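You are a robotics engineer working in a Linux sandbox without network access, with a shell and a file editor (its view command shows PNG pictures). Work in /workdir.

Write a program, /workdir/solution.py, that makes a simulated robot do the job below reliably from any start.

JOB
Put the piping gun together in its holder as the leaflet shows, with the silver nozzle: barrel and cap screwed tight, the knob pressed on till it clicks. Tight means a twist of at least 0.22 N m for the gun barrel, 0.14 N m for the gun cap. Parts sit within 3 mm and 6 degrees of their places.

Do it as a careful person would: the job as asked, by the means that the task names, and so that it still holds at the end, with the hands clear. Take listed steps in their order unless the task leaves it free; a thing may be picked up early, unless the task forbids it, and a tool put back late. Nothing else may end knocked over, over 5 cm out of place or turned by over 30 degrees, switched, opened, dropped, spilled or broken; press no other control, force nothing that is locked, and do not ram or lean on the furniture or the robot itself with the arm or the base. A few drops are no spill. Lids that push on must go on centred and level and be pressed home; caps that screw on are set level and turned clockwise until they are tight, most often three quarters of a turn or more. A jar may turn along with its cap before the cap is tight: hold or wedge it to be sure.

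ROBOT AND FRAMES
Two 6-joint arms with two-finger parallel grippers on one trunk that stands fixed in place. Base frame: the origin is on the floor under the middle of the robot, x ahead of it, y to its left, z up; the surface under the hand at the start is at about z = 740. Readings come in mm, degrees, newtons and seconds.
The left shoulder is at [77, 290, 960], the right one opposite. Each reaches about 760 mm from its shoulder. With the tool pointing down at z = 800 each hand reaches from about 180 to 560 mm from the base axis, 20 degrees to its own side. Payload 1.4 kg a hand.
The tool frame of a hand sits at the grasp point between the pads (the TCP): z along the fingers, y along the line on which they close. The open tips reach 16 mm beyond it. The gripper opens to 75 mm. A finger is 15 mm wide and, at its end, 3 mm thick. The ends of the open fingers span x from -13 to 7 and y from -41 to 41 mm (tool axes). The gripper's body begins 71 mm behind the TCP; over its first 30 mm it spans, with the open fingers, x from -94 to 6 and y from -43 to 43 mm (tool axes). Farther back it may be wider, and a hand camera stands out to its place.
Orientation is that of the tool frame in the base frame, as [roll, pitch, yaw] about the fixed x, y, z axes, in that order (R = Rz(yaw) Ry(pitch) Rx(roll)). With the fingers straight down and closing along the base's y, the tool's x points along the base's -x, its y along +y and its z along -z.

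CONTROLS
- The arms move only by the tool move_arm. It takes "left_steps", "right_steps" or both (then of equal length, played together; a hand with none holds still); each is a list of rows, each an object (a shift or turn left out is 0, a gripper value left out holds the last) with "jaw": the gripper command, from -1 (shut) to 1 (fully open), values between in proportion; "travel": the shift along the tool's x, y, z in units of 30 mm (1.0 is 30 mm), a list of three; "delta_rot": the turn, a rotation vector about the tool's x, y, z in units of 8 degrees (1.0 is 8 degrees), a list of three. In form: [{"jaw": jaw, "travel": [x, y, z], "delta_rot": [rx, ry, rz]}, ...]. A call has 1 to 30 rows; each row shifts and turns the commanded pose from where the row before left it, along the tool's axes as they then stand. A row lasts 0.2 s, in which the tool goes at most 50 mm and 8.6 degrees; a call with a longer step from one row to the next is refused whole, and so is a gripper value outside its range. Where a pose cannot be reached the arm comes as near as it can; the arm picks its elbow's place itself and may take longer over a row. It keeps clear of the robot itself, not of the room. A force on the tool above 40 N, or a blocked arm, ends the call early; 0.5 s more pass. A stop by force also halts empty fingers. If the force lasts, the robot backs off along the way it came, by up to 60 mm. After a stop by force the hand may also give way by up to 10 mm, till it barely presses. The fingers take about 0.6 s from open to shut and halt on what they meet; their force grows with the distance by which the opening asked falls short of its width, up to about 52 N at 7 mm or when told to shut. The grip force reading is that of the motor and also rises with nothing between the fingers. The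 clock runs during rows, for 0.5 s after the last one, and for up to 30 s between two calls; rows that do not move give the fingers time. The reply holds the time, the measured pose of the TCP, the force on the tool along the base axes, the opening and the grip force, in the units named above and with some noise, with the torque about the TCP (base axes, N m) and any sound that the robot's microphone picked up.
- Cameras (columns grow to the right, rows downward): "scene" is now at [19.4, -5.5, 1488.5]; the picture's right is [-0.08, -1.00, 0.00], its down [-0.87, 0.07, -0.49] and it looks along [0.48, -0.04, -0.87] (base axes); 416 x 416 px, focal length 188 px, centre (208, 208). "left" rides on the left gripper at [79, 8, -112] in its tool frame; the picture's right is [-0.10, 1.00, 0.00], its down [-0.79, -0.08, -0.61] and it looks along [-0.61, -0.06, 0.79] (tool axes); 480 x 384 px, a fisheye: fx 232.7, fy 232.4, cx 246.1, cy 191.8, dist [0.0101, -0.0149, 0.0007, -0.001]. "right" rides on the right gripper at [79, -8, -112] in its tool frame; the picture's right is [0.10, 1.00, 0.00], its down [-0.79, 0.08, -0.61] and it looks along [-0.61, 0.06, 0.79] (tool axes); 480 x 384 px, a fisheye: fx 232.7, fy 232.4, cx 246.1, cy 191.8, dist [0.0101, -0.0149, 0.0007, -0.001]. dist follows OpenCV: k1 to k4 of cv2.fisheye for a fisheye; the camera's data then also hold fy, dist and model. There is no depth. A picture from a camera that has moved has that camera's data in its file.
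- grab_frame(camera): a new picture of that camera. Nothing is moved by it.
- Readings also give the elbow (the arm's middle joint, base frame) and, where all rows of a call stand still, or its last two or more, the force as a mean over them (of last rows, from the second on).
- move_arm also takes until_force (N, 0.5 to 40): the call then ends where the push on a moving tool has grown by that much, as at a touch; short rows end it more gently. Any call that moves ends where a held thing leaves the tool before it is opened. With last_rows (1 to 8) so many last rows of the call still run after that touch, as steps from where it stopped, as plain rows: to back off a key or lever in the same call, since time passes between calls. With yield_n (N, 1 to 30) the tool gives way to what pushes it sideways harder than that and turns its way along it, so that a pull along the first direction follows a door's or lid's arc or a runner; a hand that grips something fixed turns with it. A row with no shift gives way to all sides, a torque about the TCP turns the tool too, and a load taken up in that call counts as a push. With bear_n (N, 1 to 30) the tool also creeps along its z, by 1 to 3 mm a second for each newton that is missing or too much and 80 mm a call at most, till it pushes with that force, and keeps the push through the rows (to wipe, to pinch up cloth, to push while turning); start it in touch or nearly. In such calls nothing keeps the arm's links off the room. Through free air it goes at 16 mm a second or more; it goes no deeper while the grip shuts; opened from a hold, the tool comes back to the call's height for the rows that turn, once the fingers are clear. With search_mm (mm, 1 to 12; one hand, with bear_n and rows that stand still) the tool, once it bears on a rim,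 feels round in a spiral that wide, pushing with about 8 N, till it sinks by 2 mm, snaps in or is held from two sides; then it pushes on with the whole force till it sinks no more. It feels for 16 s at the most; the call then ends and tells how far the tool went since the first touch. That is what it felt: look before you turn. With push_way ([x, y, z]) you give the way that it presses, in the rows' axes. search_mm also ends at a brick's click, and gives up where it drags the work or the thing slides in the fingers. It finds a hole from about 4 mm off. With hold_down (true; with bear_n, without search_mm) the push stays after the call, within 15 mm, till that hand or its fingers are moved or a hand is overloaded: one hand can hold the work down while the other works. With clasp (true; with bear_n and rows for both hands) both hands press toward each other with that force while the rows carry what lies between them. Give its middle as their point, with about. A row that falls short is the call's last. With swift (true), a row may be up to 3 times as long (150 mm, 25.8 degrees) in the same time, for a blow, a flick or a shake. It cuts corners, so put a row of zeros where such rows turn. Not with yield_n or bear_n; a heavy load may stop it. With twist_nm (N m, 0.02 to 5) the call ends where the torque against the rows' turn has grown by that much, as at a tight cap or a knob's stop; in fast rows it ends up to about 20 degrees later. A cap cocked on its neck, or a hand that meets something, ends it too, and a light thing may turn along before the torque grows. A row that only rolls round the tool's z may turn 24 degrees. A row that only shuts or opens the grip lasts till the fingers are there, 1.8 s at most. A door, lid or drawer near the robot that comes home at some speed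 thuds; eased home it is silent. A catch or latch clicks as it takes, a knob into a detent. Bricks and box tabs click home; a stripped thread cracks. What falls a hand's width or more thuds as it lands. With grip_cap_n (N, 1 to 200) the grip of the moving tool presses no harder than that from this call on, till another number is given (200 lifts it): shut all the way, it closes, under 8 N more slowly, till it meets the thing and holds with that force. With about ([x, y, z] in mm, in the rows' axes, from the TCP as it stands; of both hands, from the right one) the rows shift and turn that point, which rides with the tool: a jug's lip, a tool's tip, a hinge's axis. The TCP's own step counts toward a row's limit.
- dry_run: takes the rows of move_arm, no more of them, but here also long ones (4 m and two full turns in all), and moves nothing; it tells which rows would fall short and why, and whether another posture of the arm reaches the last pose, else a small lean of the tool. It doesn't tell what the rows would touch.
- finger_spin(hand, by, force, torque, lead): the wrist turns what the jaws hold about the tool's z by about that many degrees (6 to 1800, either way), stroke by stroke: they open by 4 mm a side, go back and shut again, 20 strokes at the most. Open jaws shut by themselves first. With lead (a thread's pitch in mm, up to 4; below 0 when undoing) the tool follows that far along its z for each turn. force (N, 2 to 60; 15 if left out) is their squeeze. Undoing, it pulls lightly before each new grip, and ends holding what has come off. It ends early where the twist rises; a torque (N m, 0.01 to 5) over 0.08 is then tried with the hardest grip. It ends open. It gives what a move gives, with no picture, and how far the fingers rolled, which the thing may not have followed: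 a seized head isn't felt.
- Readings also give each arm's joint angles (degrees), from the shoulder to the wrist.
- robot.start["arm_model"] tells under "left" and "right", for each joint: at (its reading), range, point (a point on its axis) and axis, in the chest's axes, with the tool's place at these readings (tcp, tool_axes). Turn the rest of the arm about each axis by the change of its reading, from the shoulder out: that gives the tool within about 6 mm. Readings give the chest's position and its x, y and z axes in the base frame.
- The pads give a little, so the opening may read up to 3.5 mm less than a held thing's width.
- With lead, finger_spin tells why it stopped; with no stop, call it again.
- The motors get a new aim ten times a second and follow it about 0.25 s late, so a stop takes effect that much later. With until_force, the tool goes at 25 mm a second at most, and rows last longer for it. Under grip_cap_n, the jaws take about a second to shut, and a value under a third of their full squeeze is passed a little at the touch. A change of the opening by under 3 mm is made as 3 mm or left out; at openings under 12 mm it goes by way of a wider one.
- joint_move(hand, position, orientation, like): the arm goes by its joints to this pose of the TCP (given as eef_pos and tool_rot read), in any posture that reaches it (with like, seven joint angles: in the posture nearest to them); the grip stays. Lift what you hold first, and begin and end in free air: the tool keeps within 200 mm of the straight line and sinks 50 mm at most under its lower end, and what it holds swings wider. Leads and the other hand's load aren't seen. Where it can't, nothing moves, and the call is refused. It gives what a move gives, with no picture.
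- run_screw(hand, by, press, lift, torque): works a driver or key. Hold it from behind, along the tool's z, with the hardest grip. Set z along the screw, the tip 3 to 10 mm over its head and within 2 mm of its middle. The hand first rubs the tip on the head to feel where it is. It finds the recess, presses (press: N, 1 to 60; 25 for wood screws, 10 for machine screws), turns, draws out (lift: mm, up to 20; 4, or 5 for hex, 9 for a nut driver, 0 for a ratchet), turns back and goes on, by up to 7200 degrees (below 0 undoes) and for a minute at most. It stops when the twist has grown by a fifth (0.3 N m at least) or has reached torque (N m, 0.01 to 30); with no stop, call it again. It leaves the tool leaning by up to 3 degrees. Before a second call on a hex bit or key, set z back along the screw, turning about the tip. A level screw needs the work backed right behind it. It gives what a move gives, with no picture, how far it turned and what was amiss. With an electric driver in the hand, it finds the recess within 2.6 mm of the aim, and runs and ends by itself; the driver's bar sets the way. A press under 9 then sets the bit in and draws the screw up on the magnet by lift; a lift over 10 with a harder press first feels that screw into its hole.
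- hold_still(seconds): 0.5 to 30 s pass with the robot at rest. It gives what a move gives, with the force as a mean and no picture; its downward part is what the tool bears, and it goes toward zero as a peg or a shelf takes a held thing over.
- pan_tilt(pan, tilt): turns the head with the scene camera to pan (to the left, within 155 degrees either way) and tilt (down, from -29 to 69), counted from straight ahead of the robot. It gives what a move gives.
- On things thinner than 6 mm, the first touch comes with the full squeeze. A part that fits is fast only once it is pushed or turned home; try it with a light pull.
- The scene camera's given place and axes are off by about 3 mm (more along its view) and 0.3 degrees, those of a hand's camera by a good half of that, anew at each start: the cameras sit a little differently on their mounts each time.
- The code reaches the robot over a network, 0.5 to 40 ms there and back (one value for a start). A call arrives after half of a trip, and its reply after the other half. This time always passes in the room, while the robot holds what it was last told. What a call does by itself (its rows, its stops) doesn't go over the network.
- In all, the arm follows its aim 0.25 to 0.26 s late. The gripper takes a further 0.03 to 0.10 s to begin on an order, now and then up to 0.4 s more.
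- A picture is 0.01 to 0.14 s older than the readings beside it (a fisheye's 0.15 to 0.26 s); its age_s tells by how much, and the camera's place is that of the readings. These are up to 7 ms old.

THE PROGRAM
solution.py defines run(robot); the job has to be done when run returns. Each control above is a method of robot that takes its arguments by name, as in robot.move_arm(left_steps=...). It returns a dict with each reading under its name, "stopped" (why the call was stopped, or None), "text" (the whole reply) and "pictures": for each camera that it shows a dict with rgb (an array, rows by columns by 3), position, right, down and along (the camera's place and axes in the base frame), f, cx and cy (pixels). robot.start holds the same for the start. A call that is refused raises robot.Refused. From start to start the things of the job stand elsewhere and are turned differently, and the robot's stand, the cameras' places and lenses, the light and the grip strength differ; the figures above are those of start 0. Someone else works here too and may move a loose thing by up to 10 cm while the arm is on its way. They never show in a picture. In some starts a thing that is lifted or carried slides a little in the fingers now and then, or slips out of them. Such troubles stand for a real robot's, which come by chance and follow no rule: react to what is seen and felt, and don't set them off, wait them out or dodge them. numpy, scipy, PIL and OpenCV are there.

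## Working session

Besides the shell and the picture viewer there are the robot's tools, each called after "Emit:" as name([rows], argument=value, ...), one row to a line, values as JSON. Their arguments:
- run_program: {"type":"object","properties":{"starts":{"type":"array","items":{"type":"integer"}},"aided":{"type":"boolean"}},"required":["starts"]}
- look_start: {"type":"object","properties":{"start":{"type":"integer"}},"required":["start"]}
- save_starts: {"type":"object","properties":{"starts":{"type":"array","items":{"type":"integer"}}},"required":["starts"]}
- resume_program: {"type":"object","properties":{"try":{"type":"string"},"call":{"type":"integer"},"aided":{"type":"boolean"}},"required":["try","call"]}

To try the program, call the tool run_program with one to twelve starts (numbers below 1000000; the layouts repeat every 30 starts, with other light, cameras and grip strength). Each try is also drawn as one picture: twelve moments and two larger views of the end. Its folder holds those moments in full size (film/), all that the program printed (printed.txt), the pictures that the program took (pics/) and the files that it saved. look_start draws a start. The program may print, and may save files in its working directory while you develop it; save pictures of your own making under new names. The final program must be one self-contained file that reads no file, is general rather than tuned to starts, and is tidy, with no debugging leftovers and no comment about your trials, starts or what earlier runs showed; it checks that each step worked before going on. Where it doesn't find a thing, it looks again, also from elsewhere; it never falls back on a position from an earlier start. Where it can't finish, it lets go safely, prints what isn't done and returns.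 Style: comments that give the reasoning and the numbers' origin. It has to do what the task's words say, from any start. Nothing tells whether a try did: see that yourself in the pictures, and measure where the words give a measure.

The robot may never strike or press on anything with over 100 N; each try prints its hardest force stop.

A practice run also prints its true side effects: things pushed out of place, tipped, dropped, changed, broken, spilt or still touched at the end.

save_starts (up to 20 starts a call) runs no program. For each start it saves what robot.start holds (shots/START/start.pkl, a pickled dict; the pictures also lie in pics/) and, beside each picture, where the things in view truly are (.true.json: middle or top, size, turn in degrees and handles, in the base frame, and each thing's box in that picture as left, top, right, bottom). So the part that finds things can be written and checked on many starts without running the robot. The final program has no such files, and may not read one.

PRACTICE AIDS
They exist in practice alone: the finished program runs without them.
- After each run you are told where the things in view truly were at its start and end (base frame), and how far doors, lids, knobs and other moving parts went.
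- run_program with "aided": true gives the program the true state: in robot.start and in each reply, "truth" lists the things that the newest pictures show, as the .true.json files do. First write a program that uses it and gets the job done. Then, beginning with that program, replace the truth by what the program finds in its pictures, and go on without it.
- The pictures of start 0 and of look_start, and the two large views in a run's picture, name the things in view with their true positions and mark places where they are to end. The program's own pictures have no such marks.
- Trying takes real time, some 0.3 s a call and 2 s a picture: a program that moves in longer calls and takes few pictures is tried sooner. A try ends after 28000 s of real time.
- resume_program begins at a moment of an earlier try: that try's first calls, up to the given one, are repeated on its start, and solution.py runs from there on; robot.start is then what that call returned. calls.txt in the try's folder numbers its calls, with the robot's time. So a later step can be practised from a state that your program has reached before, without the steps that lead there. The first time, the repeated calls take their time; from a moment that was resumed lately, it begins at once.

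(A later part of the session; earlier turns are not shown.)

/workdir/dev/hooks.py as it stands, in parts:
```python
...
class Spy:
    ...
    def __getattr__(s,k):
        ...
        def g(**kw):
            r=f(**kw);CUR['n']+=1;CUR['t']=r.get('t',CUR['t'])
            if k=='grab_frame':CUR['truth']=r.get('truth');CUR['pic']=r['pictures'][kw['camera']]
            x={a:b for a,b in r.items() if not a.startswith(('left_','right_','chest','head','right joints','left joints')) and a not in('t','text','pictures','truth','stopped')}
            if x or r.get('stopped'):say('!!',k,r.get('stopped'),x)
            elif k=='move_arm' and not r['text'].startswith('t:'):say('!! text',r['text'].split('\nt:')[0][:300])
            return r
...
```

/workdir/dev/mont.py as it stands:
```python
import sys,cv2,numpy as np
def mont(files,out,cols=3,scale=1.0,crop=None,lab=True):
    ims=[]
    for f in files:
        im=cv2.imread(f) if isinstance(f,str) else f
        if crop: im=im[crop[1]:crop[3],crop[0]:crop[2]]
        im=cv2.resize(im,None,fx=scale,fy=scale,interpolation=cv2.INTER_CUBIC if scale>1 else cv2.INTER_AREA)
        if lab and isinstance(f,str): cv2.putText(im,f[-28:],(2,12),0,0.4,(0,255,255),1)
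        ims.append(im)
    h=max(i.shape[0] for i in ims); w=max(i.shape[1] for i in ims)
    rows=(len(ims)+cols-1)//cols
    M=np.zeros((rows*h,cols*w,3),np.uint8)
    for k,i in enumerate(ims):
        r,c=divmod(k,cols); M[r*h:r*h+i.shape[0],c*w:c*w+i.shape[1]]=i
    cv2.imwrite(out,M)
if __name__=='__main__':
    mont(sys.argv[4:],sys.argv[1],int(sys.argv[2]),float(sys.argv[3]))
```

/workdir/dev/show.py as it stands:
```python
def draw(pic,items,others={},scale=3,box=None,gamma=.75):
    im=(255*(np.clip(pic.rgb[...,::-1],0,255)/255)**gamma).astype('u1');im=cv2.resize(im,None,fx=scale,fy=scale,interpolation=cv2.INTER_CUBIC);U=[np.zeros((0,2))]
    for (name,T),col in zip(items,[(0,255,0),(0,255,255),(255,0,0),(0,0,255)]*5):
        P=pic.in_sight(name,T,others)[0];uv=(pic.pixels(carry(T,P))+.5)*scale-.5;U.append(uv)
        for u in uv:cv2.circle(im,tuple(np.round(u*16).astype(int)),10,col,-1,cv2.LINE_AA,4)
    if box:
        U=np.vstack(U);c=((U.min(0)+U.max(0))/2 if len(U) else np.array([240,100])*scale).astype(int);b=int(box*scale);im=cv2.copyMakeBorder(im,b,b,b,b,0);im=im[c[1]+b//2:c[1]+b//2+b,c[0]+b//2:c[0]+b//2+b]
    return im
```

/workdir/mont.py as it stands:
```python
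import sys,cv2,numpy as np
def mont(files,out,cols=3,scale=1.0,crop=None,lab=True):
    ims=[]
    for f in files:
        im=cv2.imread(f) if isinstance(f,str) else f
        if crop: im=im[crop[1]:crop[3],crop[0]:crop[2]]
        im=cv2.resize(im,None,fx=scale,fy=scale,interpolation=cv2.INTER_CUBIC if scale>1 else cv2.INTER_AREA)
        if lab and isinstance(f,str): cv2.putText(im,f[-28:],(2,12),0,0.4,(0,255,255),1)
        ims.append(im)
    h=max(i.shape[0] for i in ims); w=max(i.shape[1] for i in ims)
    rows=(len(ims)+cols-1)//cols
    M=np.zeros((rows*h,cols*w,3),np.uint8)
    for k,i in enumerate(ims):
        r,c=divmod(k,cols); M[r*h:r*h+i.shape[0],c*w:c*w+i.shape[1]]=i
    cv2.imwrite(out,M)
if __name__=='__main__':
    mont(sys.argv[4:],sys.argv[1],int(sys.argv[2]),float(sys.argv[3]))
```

```bash
cd /workdir; sed -i "s/'truth','stopped')/'truth','stopped','taken')/" dev/hooks.py; grep -v taken runs/010_start0/printed.txt | cut -c1-165 | head -125; cat > dev/fits.py <<'E'
import sys,glob;sys.path.insert(0,'/workdir')
from mont import mont
d=sys.argv[1];lo=int(sys.argv[2]) if len(sys.argv)>2 else 0;hi=int(sys.argv[3]) if len(sys.argv)>3 else 9999;skip=sys.argv[4] if len(sys.argv)>4 else '@'
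F=[f for f in sorted(glob.glob(f'/workdir/runs/{d}/f0*.jpg')+glob.glob(f'/workdir/runs/{d}/f1*.jpg')) if lo<=int(f.split('/')[-1][1:5])<=hi and skip not in f]
print(len(F));mont(F[:20],'/workdir/v/a.png',min(5,len(F)),scale=.9)
E
python dev/fits.py 010_start0 30 200 holder
```

```text
[0 0] > first_survey
[6 12] > calibrate left
[8 19]   fit holder 0.82 d [-8.67  7.07 -2.95 -0.89  2.14  3.59] mid [432.5  -0.  765.9] tilt 2.3 
[10 25]   fit holder 0.74 d [ 2.69 -0.32 -0.53 -0.01 -0.61 -0.1 ] mid [442.5  -7.9 768.3] tilt 0.6 
[13 32]   fit holder 0.91 d [ 1.21  0.86 -1.    0.06 -0.33 -0.09] mid [441.2  -6.8 767.9] tilt 0.3 
[16 42]   fit holder 0.77 d [ 0.45 -0.01  0.56 -0.26 -0.04 -0.07] mid [440.5  -7.5 769.4] tilt 0.3 
[19 50]   fit holder 0.88 d [ 0.31 -0.1  -0.46 -0.03 -0.06 -0.  ] mid [440.4  -7.7 768.4] tilt 0.1 
[21 56]   fit holder 0.81 d [ 0.09  0.63  0.51 -0.05 -0.03 -0.02] mid [440.2  -6.9 769.4] tilt 0.1 
[21 56] [ 0.02  0.58 -0.28  0.01 -1.19 -4.09  0.01  0.01  0.   -0.01 -0.02 -0.    4.43 -6.65 -0.72  0.1  -0.97  0.16  0.37 -0.01 -0.64 -0.08  0.   -0.  ]
[21 56] > calibrate right
[24 68]   fit holder 0.76 d [-5.98 -8.4  -8.44 -3.08  1.65  2.28] mid [434.9 -14.4 760.4] tilt 3.5 
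[26 74]   fit holder 0.81 d [-1.65  0.41  0.37 -0.01 -0.35  0.1 ] mid [438.3  -7.2 769.2] tilt 0.4 
[29 84]   fit holder 0.79 d [ 1.2   0.64  0.25 -0.08  0.01 -0.03] mid [441.3  -6.9 769.1] tilt 0.1 
[31 90]   fit holder 0.82 d [ 0.11 -0.21 -0.47 -0.18 -0.08 -0.03] mid [440.2  -7.7 768.4] tilt 0.2 
[33 95]   fit holder 0.78 d [ 0.78 -0.83  0.13  0.11 -0.07 -0.07] mid [440.9  -8.5 769. ] tilt 0.1 
[35 101]   fit holder 0.80 d [ 0.16  0.83  0.16  0.05 -0.01 -0.01] mid [440.3  -6.8 769. ] tilt 0.1 
[35 101] [-0.18  0.35 -0.07 -3.   -0.58  2.38 -0.02  0.01  0.01  0.02  0.03 -0.   -9.98 -9.44  1.2   0.15 -0.79 -0.21  1.75 -1.25  0.68  0.    0.01 -0.03]
[35 101] > inspect collar
[39 115]   fit collar 0.73 d [ 1.09 -0.33 -0.05  0.06 -0.04 -0.75] mid [536.9 145.  750.9] tilt 0.1 [531.0, 153.0, 752.0] yaw -13.0 tilt 0
[39 115] > choose_grip collar
[39 115] left pitch 20.00 [ 16.72  52.32  77.45  32.01  82.18 -20.61]
[39 115] > pick left collar
[41 118]   fit collar 0.77 d [-0.02  0.52  0.01 -0.03 -0.03  0.08] mid [536.7 145.5 751. ] tilt 0.1 [531.0, 153.0, 752.0] yaw -13.0 tilt 0
[50 129]   fit collar 0.78 d [-0.21 -0.73 -0.22 -0.61 -0.45 -0.4 ] mid [535.2 144.4 793.9] tilt 0.4 [530.0, 153.0, 795.0] yaw -13.0 tilt 0
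[50 129] > line_up left collar
[51 132]    . collar [-0.7  2.3 75.5] tilt [ 0.3 -0.4] spin 0.0 eff [-0.8 -0.4 -0.9] [ 0.05 -0.2   0.08] F [-0.7, 1.1, 0.9] Mz -0.04 w 48.30 26.10
[52 132]    . collar [-0.3  0.9 66.1] tilt [ 0.2 -0.1] spin 0.1 eff [-0.6 -0.8 -0.5] [ 0.12 -0.12  0.06] F [0.0, 0.0, -0.5] Mz -0.05 w 48.30 25.40
[53 133]    . collar [-0.  -1.2 68.1] tilt [0.1 0.1] spin -0.0 eff [-3.6  1.7  0.1] [-0.56 -0.96  0.13] F [2.9, -2.1, -0.8] Mz 0.02 w 48.30 26.10
[54 134]    . collar [ 0.4 -0.5 67.7] tilt [-0.1 -0.1] spin 0.1 eff [-5.8  4.7 -0.5] [-1.33 -1.6   0.16] F [0.7, -0.3, -1.3] Mz 0.02 w 48.30 25.60
[55 134]   fit holder 0.66 d [-0.56  0.07  0.23 -0.08  0.1  -0.07] mid [439.6  -7.5 769.1] tilt 0.1 
[55 134]   fit collar 0.67 d [-0.12  0.4   0.37  0.31  0.21  0.22] mid [441.5  -8.2 819.2] tilt 0.4 [437.0, -1.0, 820.0] yaw -30.0 tilt 1
[56 136]    . collar [-1.2  1.6 60.8] tilt [ 0.  -0.3] spin 0.2 eff [-5.7  5.3 -0. ] [-1.52 -1.57  0.05] F [1.9, -1.8, 0.1] Mz 0.04 w 48.30 25.90
[57 136]    . collar [-2.   0.3 62.6] tilt [0.5 0.1] spin 0.0 eff [ 4.2 -2.7  0.2] [ 0.76  1.1  -0.14] F [1.7, -0.7, 0.0] Mz 0.01 w 48.30 26.10
[58 137]    . collar [ 0.2 -0.5 62.1] tilt [0.1 0.1] spin 0.1 eff [ 2.  -1.9  0.1] [ 0.55  0.5  -0.06] F [-0.8, 1.1, -0.3] Mz 0.01 w 48.30 25.80
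[59 137]   fit holder 0.69 d [-0.5  -0.09 -0.01 -0.07  0.07 -0.06] mid [439.7  -7.7 768.8] tilt 0.1 
[59 137]   fit collar 0.72 d [ 0.13 -0.13 -0.06 -0.   -0.14  0.01] mid [441.7  -8.7 813.3] tilt 0.2 [437.0, -1.0, 814.0] yaw -30.0 tilt 0
[60 138]    . collar [ 0.7 -0.4 61.8] tilt [-0.1  0.1] spin 0.0 eff [-4.6  2.9 -0.8] [-0.83 -1.32  0.11] F [0.6, 0.3, 0.0] Mz -0.01 w 48.30 25.80
[61 140]    . collar [ 0.4 -0.1 61.1] tilt [-0.   0.1] spin 0.0 eff [-5.   3.1 -0.8] [-0.91 -1.42  0.12] F [0.8, -0.7, -0.1] Mz 0.03 w 48.30 25.50
[61 140] > lower left 46.70
[62 140]    . collar [-0.1  0.6 57.2] tilt [-0.2 -0.1] spin 0.1 eff [ 1.5 -1.3 -0.5] [ 0.35  0.39 -0.06] F [-1.6, 1.5, -0.1] Mz -0.03 w 48.30 25.80
[63 141]    . collar [-0.7  0.9 54.1] tilt [ 0.1 -0.2] spin -0.0 eff [ 4.  -3.1  0.1] [ 0.79  1.07 -0.11] F [-1.1, 0.2, 0.0] Mz -0.03 w 48.30 25.90
[64 142]    . collar [-0.8  0.5 50.4] tilt [ 0.3 -0.2] spin -0.1 eff [-2.8  1.9 -1.4] [-0.66 -0.82  0.05] F [1.4, -1.3, 0.2] Mz 0.01 w 48.30 25.90
[65 143]    . collar [-0.6  0.  49.5] tilt [0. 0.] spin -0.1 eff [-0.9 -0.1 -2.3] [-0.2  -0.36  0.03] F [1.9, -1.7, 2.7] Mz 0.01 w 48.30 25.20
[66 144]    . collar [-0.8  0.2 49.3] tilt [0.1 0. ] spin -0.1 eff [ 0.1 -0.7 -3.1] [-0.09 -0.15  0.01] F [-3.9, 3.5, 4.1] Mz 0.01 w 48.30 26.10
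[67 145]    . collar [-0.8  0.2 49.2] tilt [0. 0.] spin -0.1 eff [ 2.6 -2.5 -3.8] [ 0.38  0.47 -0.04] F [-1.0, 1.5, 4.3] Mz 0.06 w 48.30 25.80
[68 146]    . collar [-0.9  0.2 49.4] tilt [ 0.2 -0.1] spin -0.1 eff [ 3.8 -3.7 -4. ] [ 0.62  0.74 -0.05] F [-2.6, 1.8, 4.3] Mz 0.02 w 48.30 25.90
[68 146] > let_go left 60
[69 147]    . collar [-0.9  0.2 49.4] tilt [ 0.2 -0.1] spin -0.1 eff [ 3.8 -3.7 -4. ] [ 0.62  0.74 -0.05] F [-2.4, 2.1, 3.2] Mz 0.04 w 48.30 26.30
[70 148]    . collar [-1.   0.3 49.8] tilt [ 0.2 -0.1] spin -0.1 eff [-0.4  0.1 -0.3] [-0.06 -0.11  0.01] F [-0.3, 0.2, 1.1] Mz 0.02 w 48.30 26.00
[73 151]   fit collar 0.71 d [ 1.19 -0.91  1.88  0.03 -0.26 -0.18] mid [441.3  -8.5 801.6] tilt 0.3 [436.0, 0.0, 802.0] yaw -30.0 tilt 0
[73 151] > inspect nozzle
[78 167]   fit nozzle 0.66 d [-0.82 -0.22 -0.33 -0.04  0.01  0.02] mid [603.5  -7.4 756.2] tilt 0.0 [599.0, 1.0, 757.0] yaw -54.0 tilt 0
[78 167] > choose_grip nozzle
[78 167] left pitch 40.00 [29.19 62.54 61.49 15.44 90.09  3.75]
[78 167] > pick left nozzle
[83 184]   fit nozzle 0.81 d [-0.19 -0.44 -0.04  0.01 -0.    0.  ] mid [603.3  -7.8 756.1] tilt 0.0 [599.0, 1.0, 757.0] yaw -54.0 tilt 0
[90 193]   fit nozzle 0.88 d [-0.07  0.18 -0.47  1.28  0.15  0.01] mid [602.6  -8.7 797.6] tilt 1.7 [598.0, 0.0, 798.0] yaw -54.0 tilt 2
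[90 193] > line_up left nozzle
[91 196]    . nozzle [ 0.7  1.7 88.9] tilt [ 0.1 -0.1] spin -19.9 eff [-3.9  1.2  0.9] [-0.31 -0.86  0.2 ] F [1.6, -0.1, -0.7] Mz 0.05 w 37.90 18.10
[92 197]    . nozzle [-1.6 -0.4 80.2] tilt [ 0.  -0.2] spin -20.0 eff [ 0.5 -1.  -1.1] [0.08 0.03 0.03] F [-2.6, 2.7, 0.8] Mz -0.02 w 37.90 18.00
[93 198]    . nozzle [-0.7 -0.6 79.7] tilt [ 0.2 -0.1] spin -19.9 eff [ 1.   0.  -0.5] [-0.1   0.15 -0.08] F [-1.4, 0.9, -0.2] Mz 0.01 w 37.90 18.50
[94 199]    . nozzle [ 1.8 -0.2 80.8] tilt [-0.1  0.1] spin -19.7 eff [-4.5  3.3 -0.1] [-0.92 -1.15  0.18] F [0.3, -1.1, 0.0] Mz 0.03 w 37.90 17.80
[95 199]   fit holder 0.81 d [ 0.13 -0.35  0.08 -0.06 -0.03  0.02] mid [440.2  -7.9 768.9] tilt 0.1 
[95 199]   fit nozzle 0.87 d [ 0.24 -0.16 -0.03 -0.01 -0.06  0.01] mid [443.1  -8.1 837.4] tilt 0.2 [438.0, -1.0, 838.0] yaw -74.0 tilt 0
[96 200]    . nozzle [-1.1  2.4 73.5] tilt [ 0.4 -0.4] spin -19.6 eff [-3.8  1.7 -2.3] [-0.78 -1.21  0.26] F [-0.2, 0.4, 0.5] Mz 0.01 w 37.90 17.90
[97 201]    . nozzle [ 2.9 -0.3 77.2] tilt [-0.4 -0.1] spin -19.5 eff [-3.3  1.4  0. ] [-0.52 -0.86  0.16] F [-1.0, 1.0, -1.3] Mz -0.04 w 37.90 18.20
[98 202]    . nozzle [ 2.7 -1.6 77.6] tilt [-0.5  0.2] spin -19.7 eff [-5.4  2.9 -0.4] [-0.92 -1.39  0.26] F [0.2, -0.4, -0.2] Mz -0.02 w 37.90 18.10
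[99 202]   fit holder 0.81 d [-0.88 -0.43 -0.08 -0.03  0.09 -0.05] mid [439.3  -8.  768.8] tilt 0.1 
[99 202]   fit nozzle 0.83 d [ 0.11 -0.01 -0.08  0.02 -0.01  0.  ] mid [444.   -9.5 834.5] tilt 0.6 [439.0, -2.0, 835.0] yaw -74.0 tilt 1
[100 203]    . nozzle [-2.2  1.1 71.8] tilt [-0.1 -0.1] spin -19.8 eff [-2.   1.1  0.8] [-0.28 -0.41  0.06] F [1.0, -1.2, -1.1] Mz 0.01 w 37.90 18.50
[101 204]    . nozzle [-0.7  0.2 73.6] tilt [ 0.3 -0.2] spin -19.9 eff [-0.4  0.4 -1. ] [-0.25 -0.24  0.03] F [-2.9, 1.0, -0.4] Mz 0.03 w 37.90 18.30
[102 205]    . nozzle [ 0.4  1.  73.9] tilt [ 0.  -0.3] spin -19.6 eff [-4.1  3.1 -0.8] [-1.   -1.18  0.18] F [-1.1, -0.1, -0.7] Mz -0.02 w 37.90 18.70
[103 206]    . nozzle [ 1.2  0.3 74.1] tilt [-0.3 -0.1] spin -19.6 eff [-4.2  3.2 -0.7] [-1.02 -1.16  0.15] F [0.8, -0.2, -0.5] Mz 0.01 w 37.90 18.20
[104 207]    . nozzle [-1.4  1.3 72.7] tilt [ 0.3 -0.3] spin -19.8 eff [-4.   3.  -0.3] [-0.88 -1.01  0.15] F [1.3, -1.3, 0.4] Mz 0.04 w 37.90 18.00
[105 208]    . nozzle [-1.7  1.5 72.7] tilt [ 0.4 -0.4] spin -19.8 eff [-4.9  3.6 -0.8] [-1.16 -1.37  0.21] F [0.3, -0.4, -0.4] Mz -0.02 w 37.90 18.00
[106 209]    . nozzle [ 0.3  0.  73.5] tilt [-0.2  0. ] spin -19.8 eff [-3.4  2.9 -0.5] [-0.89 -0.93  0.11] F [1.3, 0.1, -0.9] Mz 0.00 w 37.90 17.80
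[106 209] > lower left 49
[107 210]    . nozzle [-0.7  0.2 69.4] tilt [0.1 0. ] spin -19.9 eff [-1.1  0.7 -1.1] [-0.37 -0.4   0.05] F [-1.1, -0.1, 0.0] Mz 0.01 w 37.90 18.40
[108 211]    . nozzle [ 1.5 -0.1 66.5] tilt [-0.3  0. ] spin -19.7 eff [-1.1  0.7 -0.9] [-0.31 -0.35  0.06] F [0.4, -0.8, 0.1] Mz -0.01 w 37.90 18.40
[109 212]    . nozzle [ 0.3  0.5 63.6] tilt [-0.  -0.1] spin -19.6 eff [-0.3  0.1 -1.1] [-0.16 -0.16 -0.02] F [0.1, 0.6, 0.5] Mz 0.00 w 37.90 18.60
[110 213]    . nozzle [-0.6  0.4 60.8] tilt [ 0.2 -0.1] spin -19.7 eff [-0.8  0.3 -1.5] [-0.3  -0.35  0.03] F [0.2, 0.2, 1.9] Mz 0.00 w 37.80 18.20
[111 214]    . nozzle [-1.3  0.9 56.1] tilt [ 0.5 -0.3] spin -19.7 eff [-3.3  2.1 -1.4] [-0.83 -1.03  0.13] F [-0.6, 1.2, 1.1] Mz -0.02 w 37.80 18.10
[112 215]    . nozzle [ 0.2 -0.6 52.5] tilt [-0.1  0.3] spin -19.9 eff [-1.  -0.2 -1. ] [-0.14 -0.32  0.1 ] F [-0.2, 0.0, 0.0] Mz 0.01 w 37.80 18.10
[113 216]    . nozzle [-1.1  0.6 49.4] tilt [ 0.3 -0.1] spin -19.9 eff [-2.1  0.4 -1.8] [-0.38 -0.75  0.2 ] F [-0.4, 0.8, 0.1] Mz 0.01 w 37.80 18.50
[113 216] > let_go left 60
[114 216]    . nozzle [-1.1  0.6 49.4] tilt [ 0.3 -0.1] spin -19.9 eff [-2.1  0.4 -1.8] [-0.38 -0.75  0.2 ] F [-0.5, 0.4, -0.2] Mz 0.00 w 37.80 18.50
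[115 217]    . nozzle [-1.7  1.2 49.2] tilt [ 0.5 -0.3] spin -19.8 eff [-0.5  0.5 -0.4] [-0.2  -0.19  0.01] F [0.0, -0.2, 0.0] Mz -0.01 w 37.80 18.70
[118 221]   fit nozzle 0.92 d [ 0.17  0.    0.26 -0.16  0.12 -0.  ] mid [440.3  -7.6 778.4] tilt 0.2 [436.0, -1.0, 778.0] yaw -73.0 tilt 0
[118 221] > inspect barrel
[120 223]   fit barrel 0.66 d [-0.36 -1.22 -0.06 -0.68  0.06  0.  ] mid [293.8  78.3 760.3] tilt 90.1 [290.0, 85.0, 760.0] yaw -85.0 tilt 90
[120 223] > choose_grip barrel
[120 223] left pitch 70.00 [ 54.64  50.69  87.76  58.88 100.59 -25.49]
[120 223] > pick left barrel
[122 227]   fit barrel 0.77 d [-0.32 -0.4   0.75 -0.18  0.01 -0.  ] mid [293.6  79.6 760.6] tilt 90.1 [290.0, 85.0, 760.0] yaw -85.0 tilt 90
[131 238]   fit barrel 0.75 d [-0.19 -0.11 -0.38  0.29 -0.06 -0.  ] mid [294.6  79.6 805. ] tilt 90.1 [290.0, 85.0, 805.0] yaw 178.0 tilt 90
[131 238] > line_up left barrel
[132 244]    . barrel [-1.5  1.1 86.6] tilt [ 0.6 -0.8] spin -39.9 eff [-1.8  3.2 -2.6] [-1.17 -0.9  -0.24] F [-0.8, -0.6, -0.1] Mz 0.00 w 39.50 36.10
[133 244]    . barrel [-2.6  1.1 77. ] tilt [ 0.6 -0.2] spin -39.9 eff [-0.8  2.5 -1.9] [-0.89 -0.61 -0.26] F [-0.2, -0.7, 0.8] Mz -0.01 w 39.50 36.00
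[134 245]    . barrel [ 0.  -0.7 80.6] tilt [0.1 0.2] spin -40.0 eff [0.2 1.5 1.4] [-0.12  0.13 -0.26] F [-0.1, 0.5, -2.5] Mz 0.04 w 39.50 36.20
[135 245]   fit holder 0.90 d [ 0.89 -0.39  1.38 -0.07 -0.03  0.03] mid [441.   -8.  770.2] tilt 0.1 
[135 245]   fit barrel 0.74 d [-0.65  0.32  0.25 -0.06  0.41 -0.  ] mid [441.2  -8.3 865.1] tilt 0.5 [436.0, -2.0, 867.0] yaw 141.0 tilt 0
[136 246]    . barrel [ 0.8 -1.1 75.4] tilt [0.  0.2] spin -40.1 eff [-2.4  1.4 -0.8] [-0.42 -0.71  0.13] F [-1.1, -0.4, 0.4] Mz 0.04 w 39.50 35.90
[137 248]    . barrel [-3.2  2.7 69.7] tilt [ 0.9 -0.7] spin -40.0 eff [-2.8  1.7  2.4] [-0.01 -0.2   0.14] F [0.7, -0.6, -1.1] Mz 0.00 w 39.50 36.10
[138 248]    . barrel [-1.4  1.3 75.3] tilt [ 0.3 -0.4] spin -39.8 eff [0.6 0.1 0.5] [-0.06  0.03 -0.09] F [0.2, -0.6, -2.5] Mz 0.03 w 39.50 36.00
[139 248]   fit holder 0.89 d [-0.26 -0.16  0.89 -0.03  0.03 -0.01] mid [439.9  -7.7 769.7] tilt 0.0 
[139 248]   fit barrel 0.78 d [-0.11 -0.06  0.04  0.04 -0.06  0.  ] mid [440.   -7.3 860.5] tilt 0.5 [435.0, 0.0, 863.0] yaw 141.0 tilt 0
[140 250]    . barrel [-0.2 -0.1 73.7] tilt [ 0. -0.] spin -39.8 eff [ 0.2  1.1 -2.6] [-0.73 -0.55 -0.18] F [0.6, -1.3, -0.1] Mz -0.01 w 39.50 35.80
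[140 250] > lower left 52.50
[141 250]    . barrel [-0.9  0.2 69.8] tilt [ 0.1 -0.1] spin -39.9 eff [ 0.3  0.9 -1.6] [-0.5  -0.32 -0.15] F [-1.2, -0.8, 0.2] Mz 0.02 w 39.50 36.00
[142 252]    . barrel [ 0.4 -0.3 68.4] tilt [-0.1  0.2] spin -39.9 eff [ 0.1  0.3 -2.8] [-0.58 -0.56 -0.04] F [-1.2, 0.9, 1.4] Mz 0.06 w 39.50 35.90
[143 252]    . barrel [ 1.5 -1.2 68.9] tilt [-0.5  0.4] spin -39.8 eff [ 0.5 -0.9 -2.9] [-0.31 -0.42  0.08] F [-1.7, 1.3, 2.4] Mz -0.04 w 39.50 35.70
[144 253]    . barrel [-1.8  1.6 61.5] tilt [ 0.7 -0.4] spin -39.6 eff [ 0.9 -0.6 -0.4] [ 0.05  0.06 -0.04] F [-0.2, 0.6, -1.9] Mz 0.00 w 39.50 36.20
[145 254]    . barrel [-0.5  0.8 61.2] tilt [ 0.2 -0.2] spin -39.6 eff [ 0.9 -1.1 -6.4] [-0.89 -1.09 -0.04] F [-0.4, 1.1, 2.6] Mz 0.08 w 39.50 36.20
[146 255]    . barrel [ 0.5  0.1 60.8] tilt [-0.2  0.2] spin -39.6 eff [ 2.5 -2.  -7.6] [-0.84 -0.94 -0.13] F [-5.4, 5.2, 6.2] Mz 0.06 w 39.50 36.10
[147 256]    . barrel [-0.1 -0.4 60.6] tilt [-0.2  0.1] spin -39.7 eff [ 6.2 -3.8 -9.5] [-0.81 -0.6  -0.35] F [-4.5, 5.0, 5.7] Mz 0.01 w 39.50 36.10
[148 257]    . barrel [ 2.  -2.2 61.1] tilt [-0.8  0.6] spin -39.8 eff [ 6.8 -3.8 -7.7] [-0.43 -0.05 -0.44] F [-5.7, 3.9, 6.3] Mz 0.04 w 39.50 35.50
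[149 258]    . barrel [ 1.5 -2.7 61.5] tilt [-0.3  0.4] spin -40.1 eff [0.5 1.1 1.7] [ 0.13  0.44 -0.3 ] F [-4.7, 3.6, 3.6] Mz -0.02 w 39.50 35.80
[149 258] > let_go left 60
[150 259]    . barrel [ 1.9 -3.  62. ] tilt [-0.5  0.5] spin -40.1 eff [0.8 0.9 2. ] [ 0.23  0.56 -0.31] F [-2.7, 2.2, 1.3] Mz 0.08 w 39.50 36.20
[151 260]    . barrel [ 1.9 -2.9 62.1] tilt [-0.5  0.5] spin -40.0 eff [0.  0.1 0. ] [-0.    0.   -0.02] F [-0.4, -0.4, 0.7] Mz 0.00 w 39.50 35.70
[154 264]   fit barrel 0.77 d [-2.97  0.95 -0.28  0.38  1.39 -0.  ] mid [440.7  -8.4 846.7] tilt 0.7 [435.0, 0.0, 849.0] yaw 142.0 tilt 0
[154 264] cpu 9.45
18
```

```bash
cd /workdir && ls -la . src dev exp && cat build.sh && wc -l src/*.py dev/*.py exp/*.py
```

```text
.:
total 120
drwxr-xr-x 10 agent agent  4096 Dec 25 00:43 .
drwxr-xr-x 22 root  root   4096 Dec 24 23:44 ..
-rwxr-xr-x  1 agent agent   329 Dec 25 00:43 build.sh
drwxr-xr-x  2 agent agent  4096 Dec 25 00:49 dev
drwxr-xr-x  2 agent agent  4096 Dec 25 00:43 exp
-rw-r--r--  1 agent agent  1181 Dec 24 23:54 kin0.py
-rw-r--r--  1 agent agent   810 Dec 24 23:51 mont.py
drwxr-xr-x  2 agent agent  4096 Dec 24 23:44 pics
drwxr-xr-x 24 agent agent  4096 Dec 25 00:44 runs
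drwxr-xr-x 32 agent agent  4096 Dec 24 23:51 shots
-rw-r--r--  1 agent agent 68153 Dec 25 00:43 solution.py
drwxr-xr-x  2 agent agent  4096 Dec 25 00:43 src
drwxr-xr-x  3 agent agent  4096 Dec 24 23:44 start0
drwxr-xr-x  2 agent agent  4096 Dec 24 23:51 v

dev:
total 2486860
drwxr-xr-x  2 agent agent      4096 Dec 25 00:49 .
drwxr-xr-x 10 agent agent      4096 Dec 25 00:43 ..
-rw-r--r--  1 agent agent 678587991 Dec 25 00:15 ALL.pkl
-rw-r--r--  1 agent agent      1259 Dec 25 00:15 G.pkl
-rw-r--r--  1 agent agent 622503919 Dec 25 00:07 V.pkl
-rw-r--r--  1 agent agent 622602081 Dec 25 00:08 V2.pkl
-rw-r--r--  1 agent agent 622337721 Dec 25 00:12 V3.pkl
-rw-r--r--  1 agent agent      1977 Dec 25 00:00 ba0.py
-rw-r--r--  1 agent agent       998 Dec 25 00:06 cal1.py
-rw-r--r--  1 agent agent       507 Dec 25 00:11 cal2.py
-rw-r--r--  1 agent agent      1375 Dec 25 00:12 cal3.py
-rw-r--r--  1 agent agent      2274 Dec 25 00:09 cal4.py
-rw-r--r--  1 agent agent      1073 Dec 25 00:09 cal5.py
-rw-r--r--  1 agent agent       585 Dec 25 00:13 cal6.py
-rw-r--r--  1 agent agent      1844 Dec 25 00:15 cal7.py
-rw-r--r--  1 agent agent      1914 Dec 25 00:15 cal8.py
-rw-r--r--  1 agent agent      3745 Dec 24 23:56 core0.py
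-rw-r--r--  1 agent agent      1781 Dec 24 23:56 e1.py
-rw-r--r--  1 agent agent      1847 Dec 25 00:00 e2.py
-rw-r--r--  1 agent agent      1204 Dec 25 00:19 e3.py
-rw-r--r--  1 agent agent      1656 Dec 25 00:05 fing.py
-rw-r--r--  1 agent agent       450 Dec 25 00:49 fits.py
-rw-r--r--  1 agent agent       592 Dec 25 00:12 g.pkl
-rw-r--r--  1 agent agent      3778 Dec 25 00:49 hooks.py
-rw-r--r--  1 agent agent     63790 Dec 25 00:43 lib.py
-rw-r--r--  1 agent agent       810 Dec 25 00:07 mont.py
-rw-r--r--  1 agent agent       972 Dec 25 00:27 plot.py
-rw-r--r--  1 agent agent    304984 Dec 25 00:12 rows.pkl
-rw-r--r--  1 agent agent       516 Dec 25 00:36 scenes.py
-rw-r--r--  1 agent agent       722 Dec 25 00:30 show.py
-rw-r--r--  1 agent agent      1089 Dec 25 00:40 t_survey.py
-rw-r--r--  1 agent agent     14436 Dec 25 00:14 vis0.py

exp:
total 24
drwxr-xr-x  2 agent agent 4096 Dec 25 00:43 .
drwxr-xr-x 10 agent agent 4096 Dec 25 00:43 ..
-rw-r--r--  1 agent agent 1413 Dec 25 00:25 common.py
-rw-r--r--  1 agent agent 1440 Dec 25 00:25 e4.py
-rw-r--r--  1 agent agent  280 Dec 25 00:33 e5.py
-rw-r--r--  1 agent agent  593 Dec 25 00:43 e6.py

src:
total 84
drwxr-xr-x  2 agent agent  4096 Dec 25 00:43 .
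drwxr-xr-x 10 agent agent  4096 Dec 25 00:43 ..
-rw-r--r--  1 agent agent  2661 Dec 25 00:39 10_geometry.py
-rw-r--r--  1 agent agent  2894 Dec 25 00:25 20_kinematics.py
-rw-r--r--  1 agent agent  7374 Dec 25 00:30 30_shapes.py
-rw-r--r--  1 agent agent  8778 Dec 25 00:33 40_camera.py
-rw-r--r--  1 agent agent 10567 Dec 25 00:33 50_arm.py
-rw-r--r--  1 agent agent  9978 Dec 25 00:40 60_survey.py
-rw-r--r--  1 agent agent  6243 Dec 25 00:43 70_bench.py
-rw-r--r--  1 agent agent 14573 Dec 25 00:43 80_job.py
#!/bin/bash
# usage: build.sh [exp file | final]
cd /workdir
cat src/[1-8]*.py dev/show.py > dev/lib.py
if [ "$1" = final ]; then cat src/*.py > solution.py
elif [ -n "$1" ]; then cat src/[0-8]*.py $1 dev/show.py dev/hooks.py > solution.py
else cat src/*.py dev/show.py dev/hooks.py > solution.py; fi
python -c "import solution"
    99 src/10_geometry.py
    64 src/20_kinematics.py
   145 src/30_shapes.py
   170 src/40_camera.py
   231 src/50_arm.py
   189 src/60_survey.py
   109 src/70_bench.py
   308 src/80_job.py
    30 dev/ba0.py
    20 dev/cal1.py
    10 dev/cal2.py
    24 dev/cal3.py
    37 dev/cal4.py
    19 dev/cal5.py
    11 dev/cal6.py
    29 dev/cal7.py
    27 dev/cal8.py
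    73 dev/core0.py
    35 dev/e1.py
    33 dev/e2.py
    22 dev/e3.py
    23 dev/fing.py
     5 dev/fits.py
    66 dev/hooks.py
  1323 dev/lib.py
    17 dev/mont.py
    14 dev/plot.py
    10 dev/scenes.py
     8 dev/show.py
    18 dev/t_survey.py
   212 dev/vis0.py
    27 exp/common.py
    22 exp/e4.py
     7 exp/e5.py
     8 exp/e6.py
  3445 total
```

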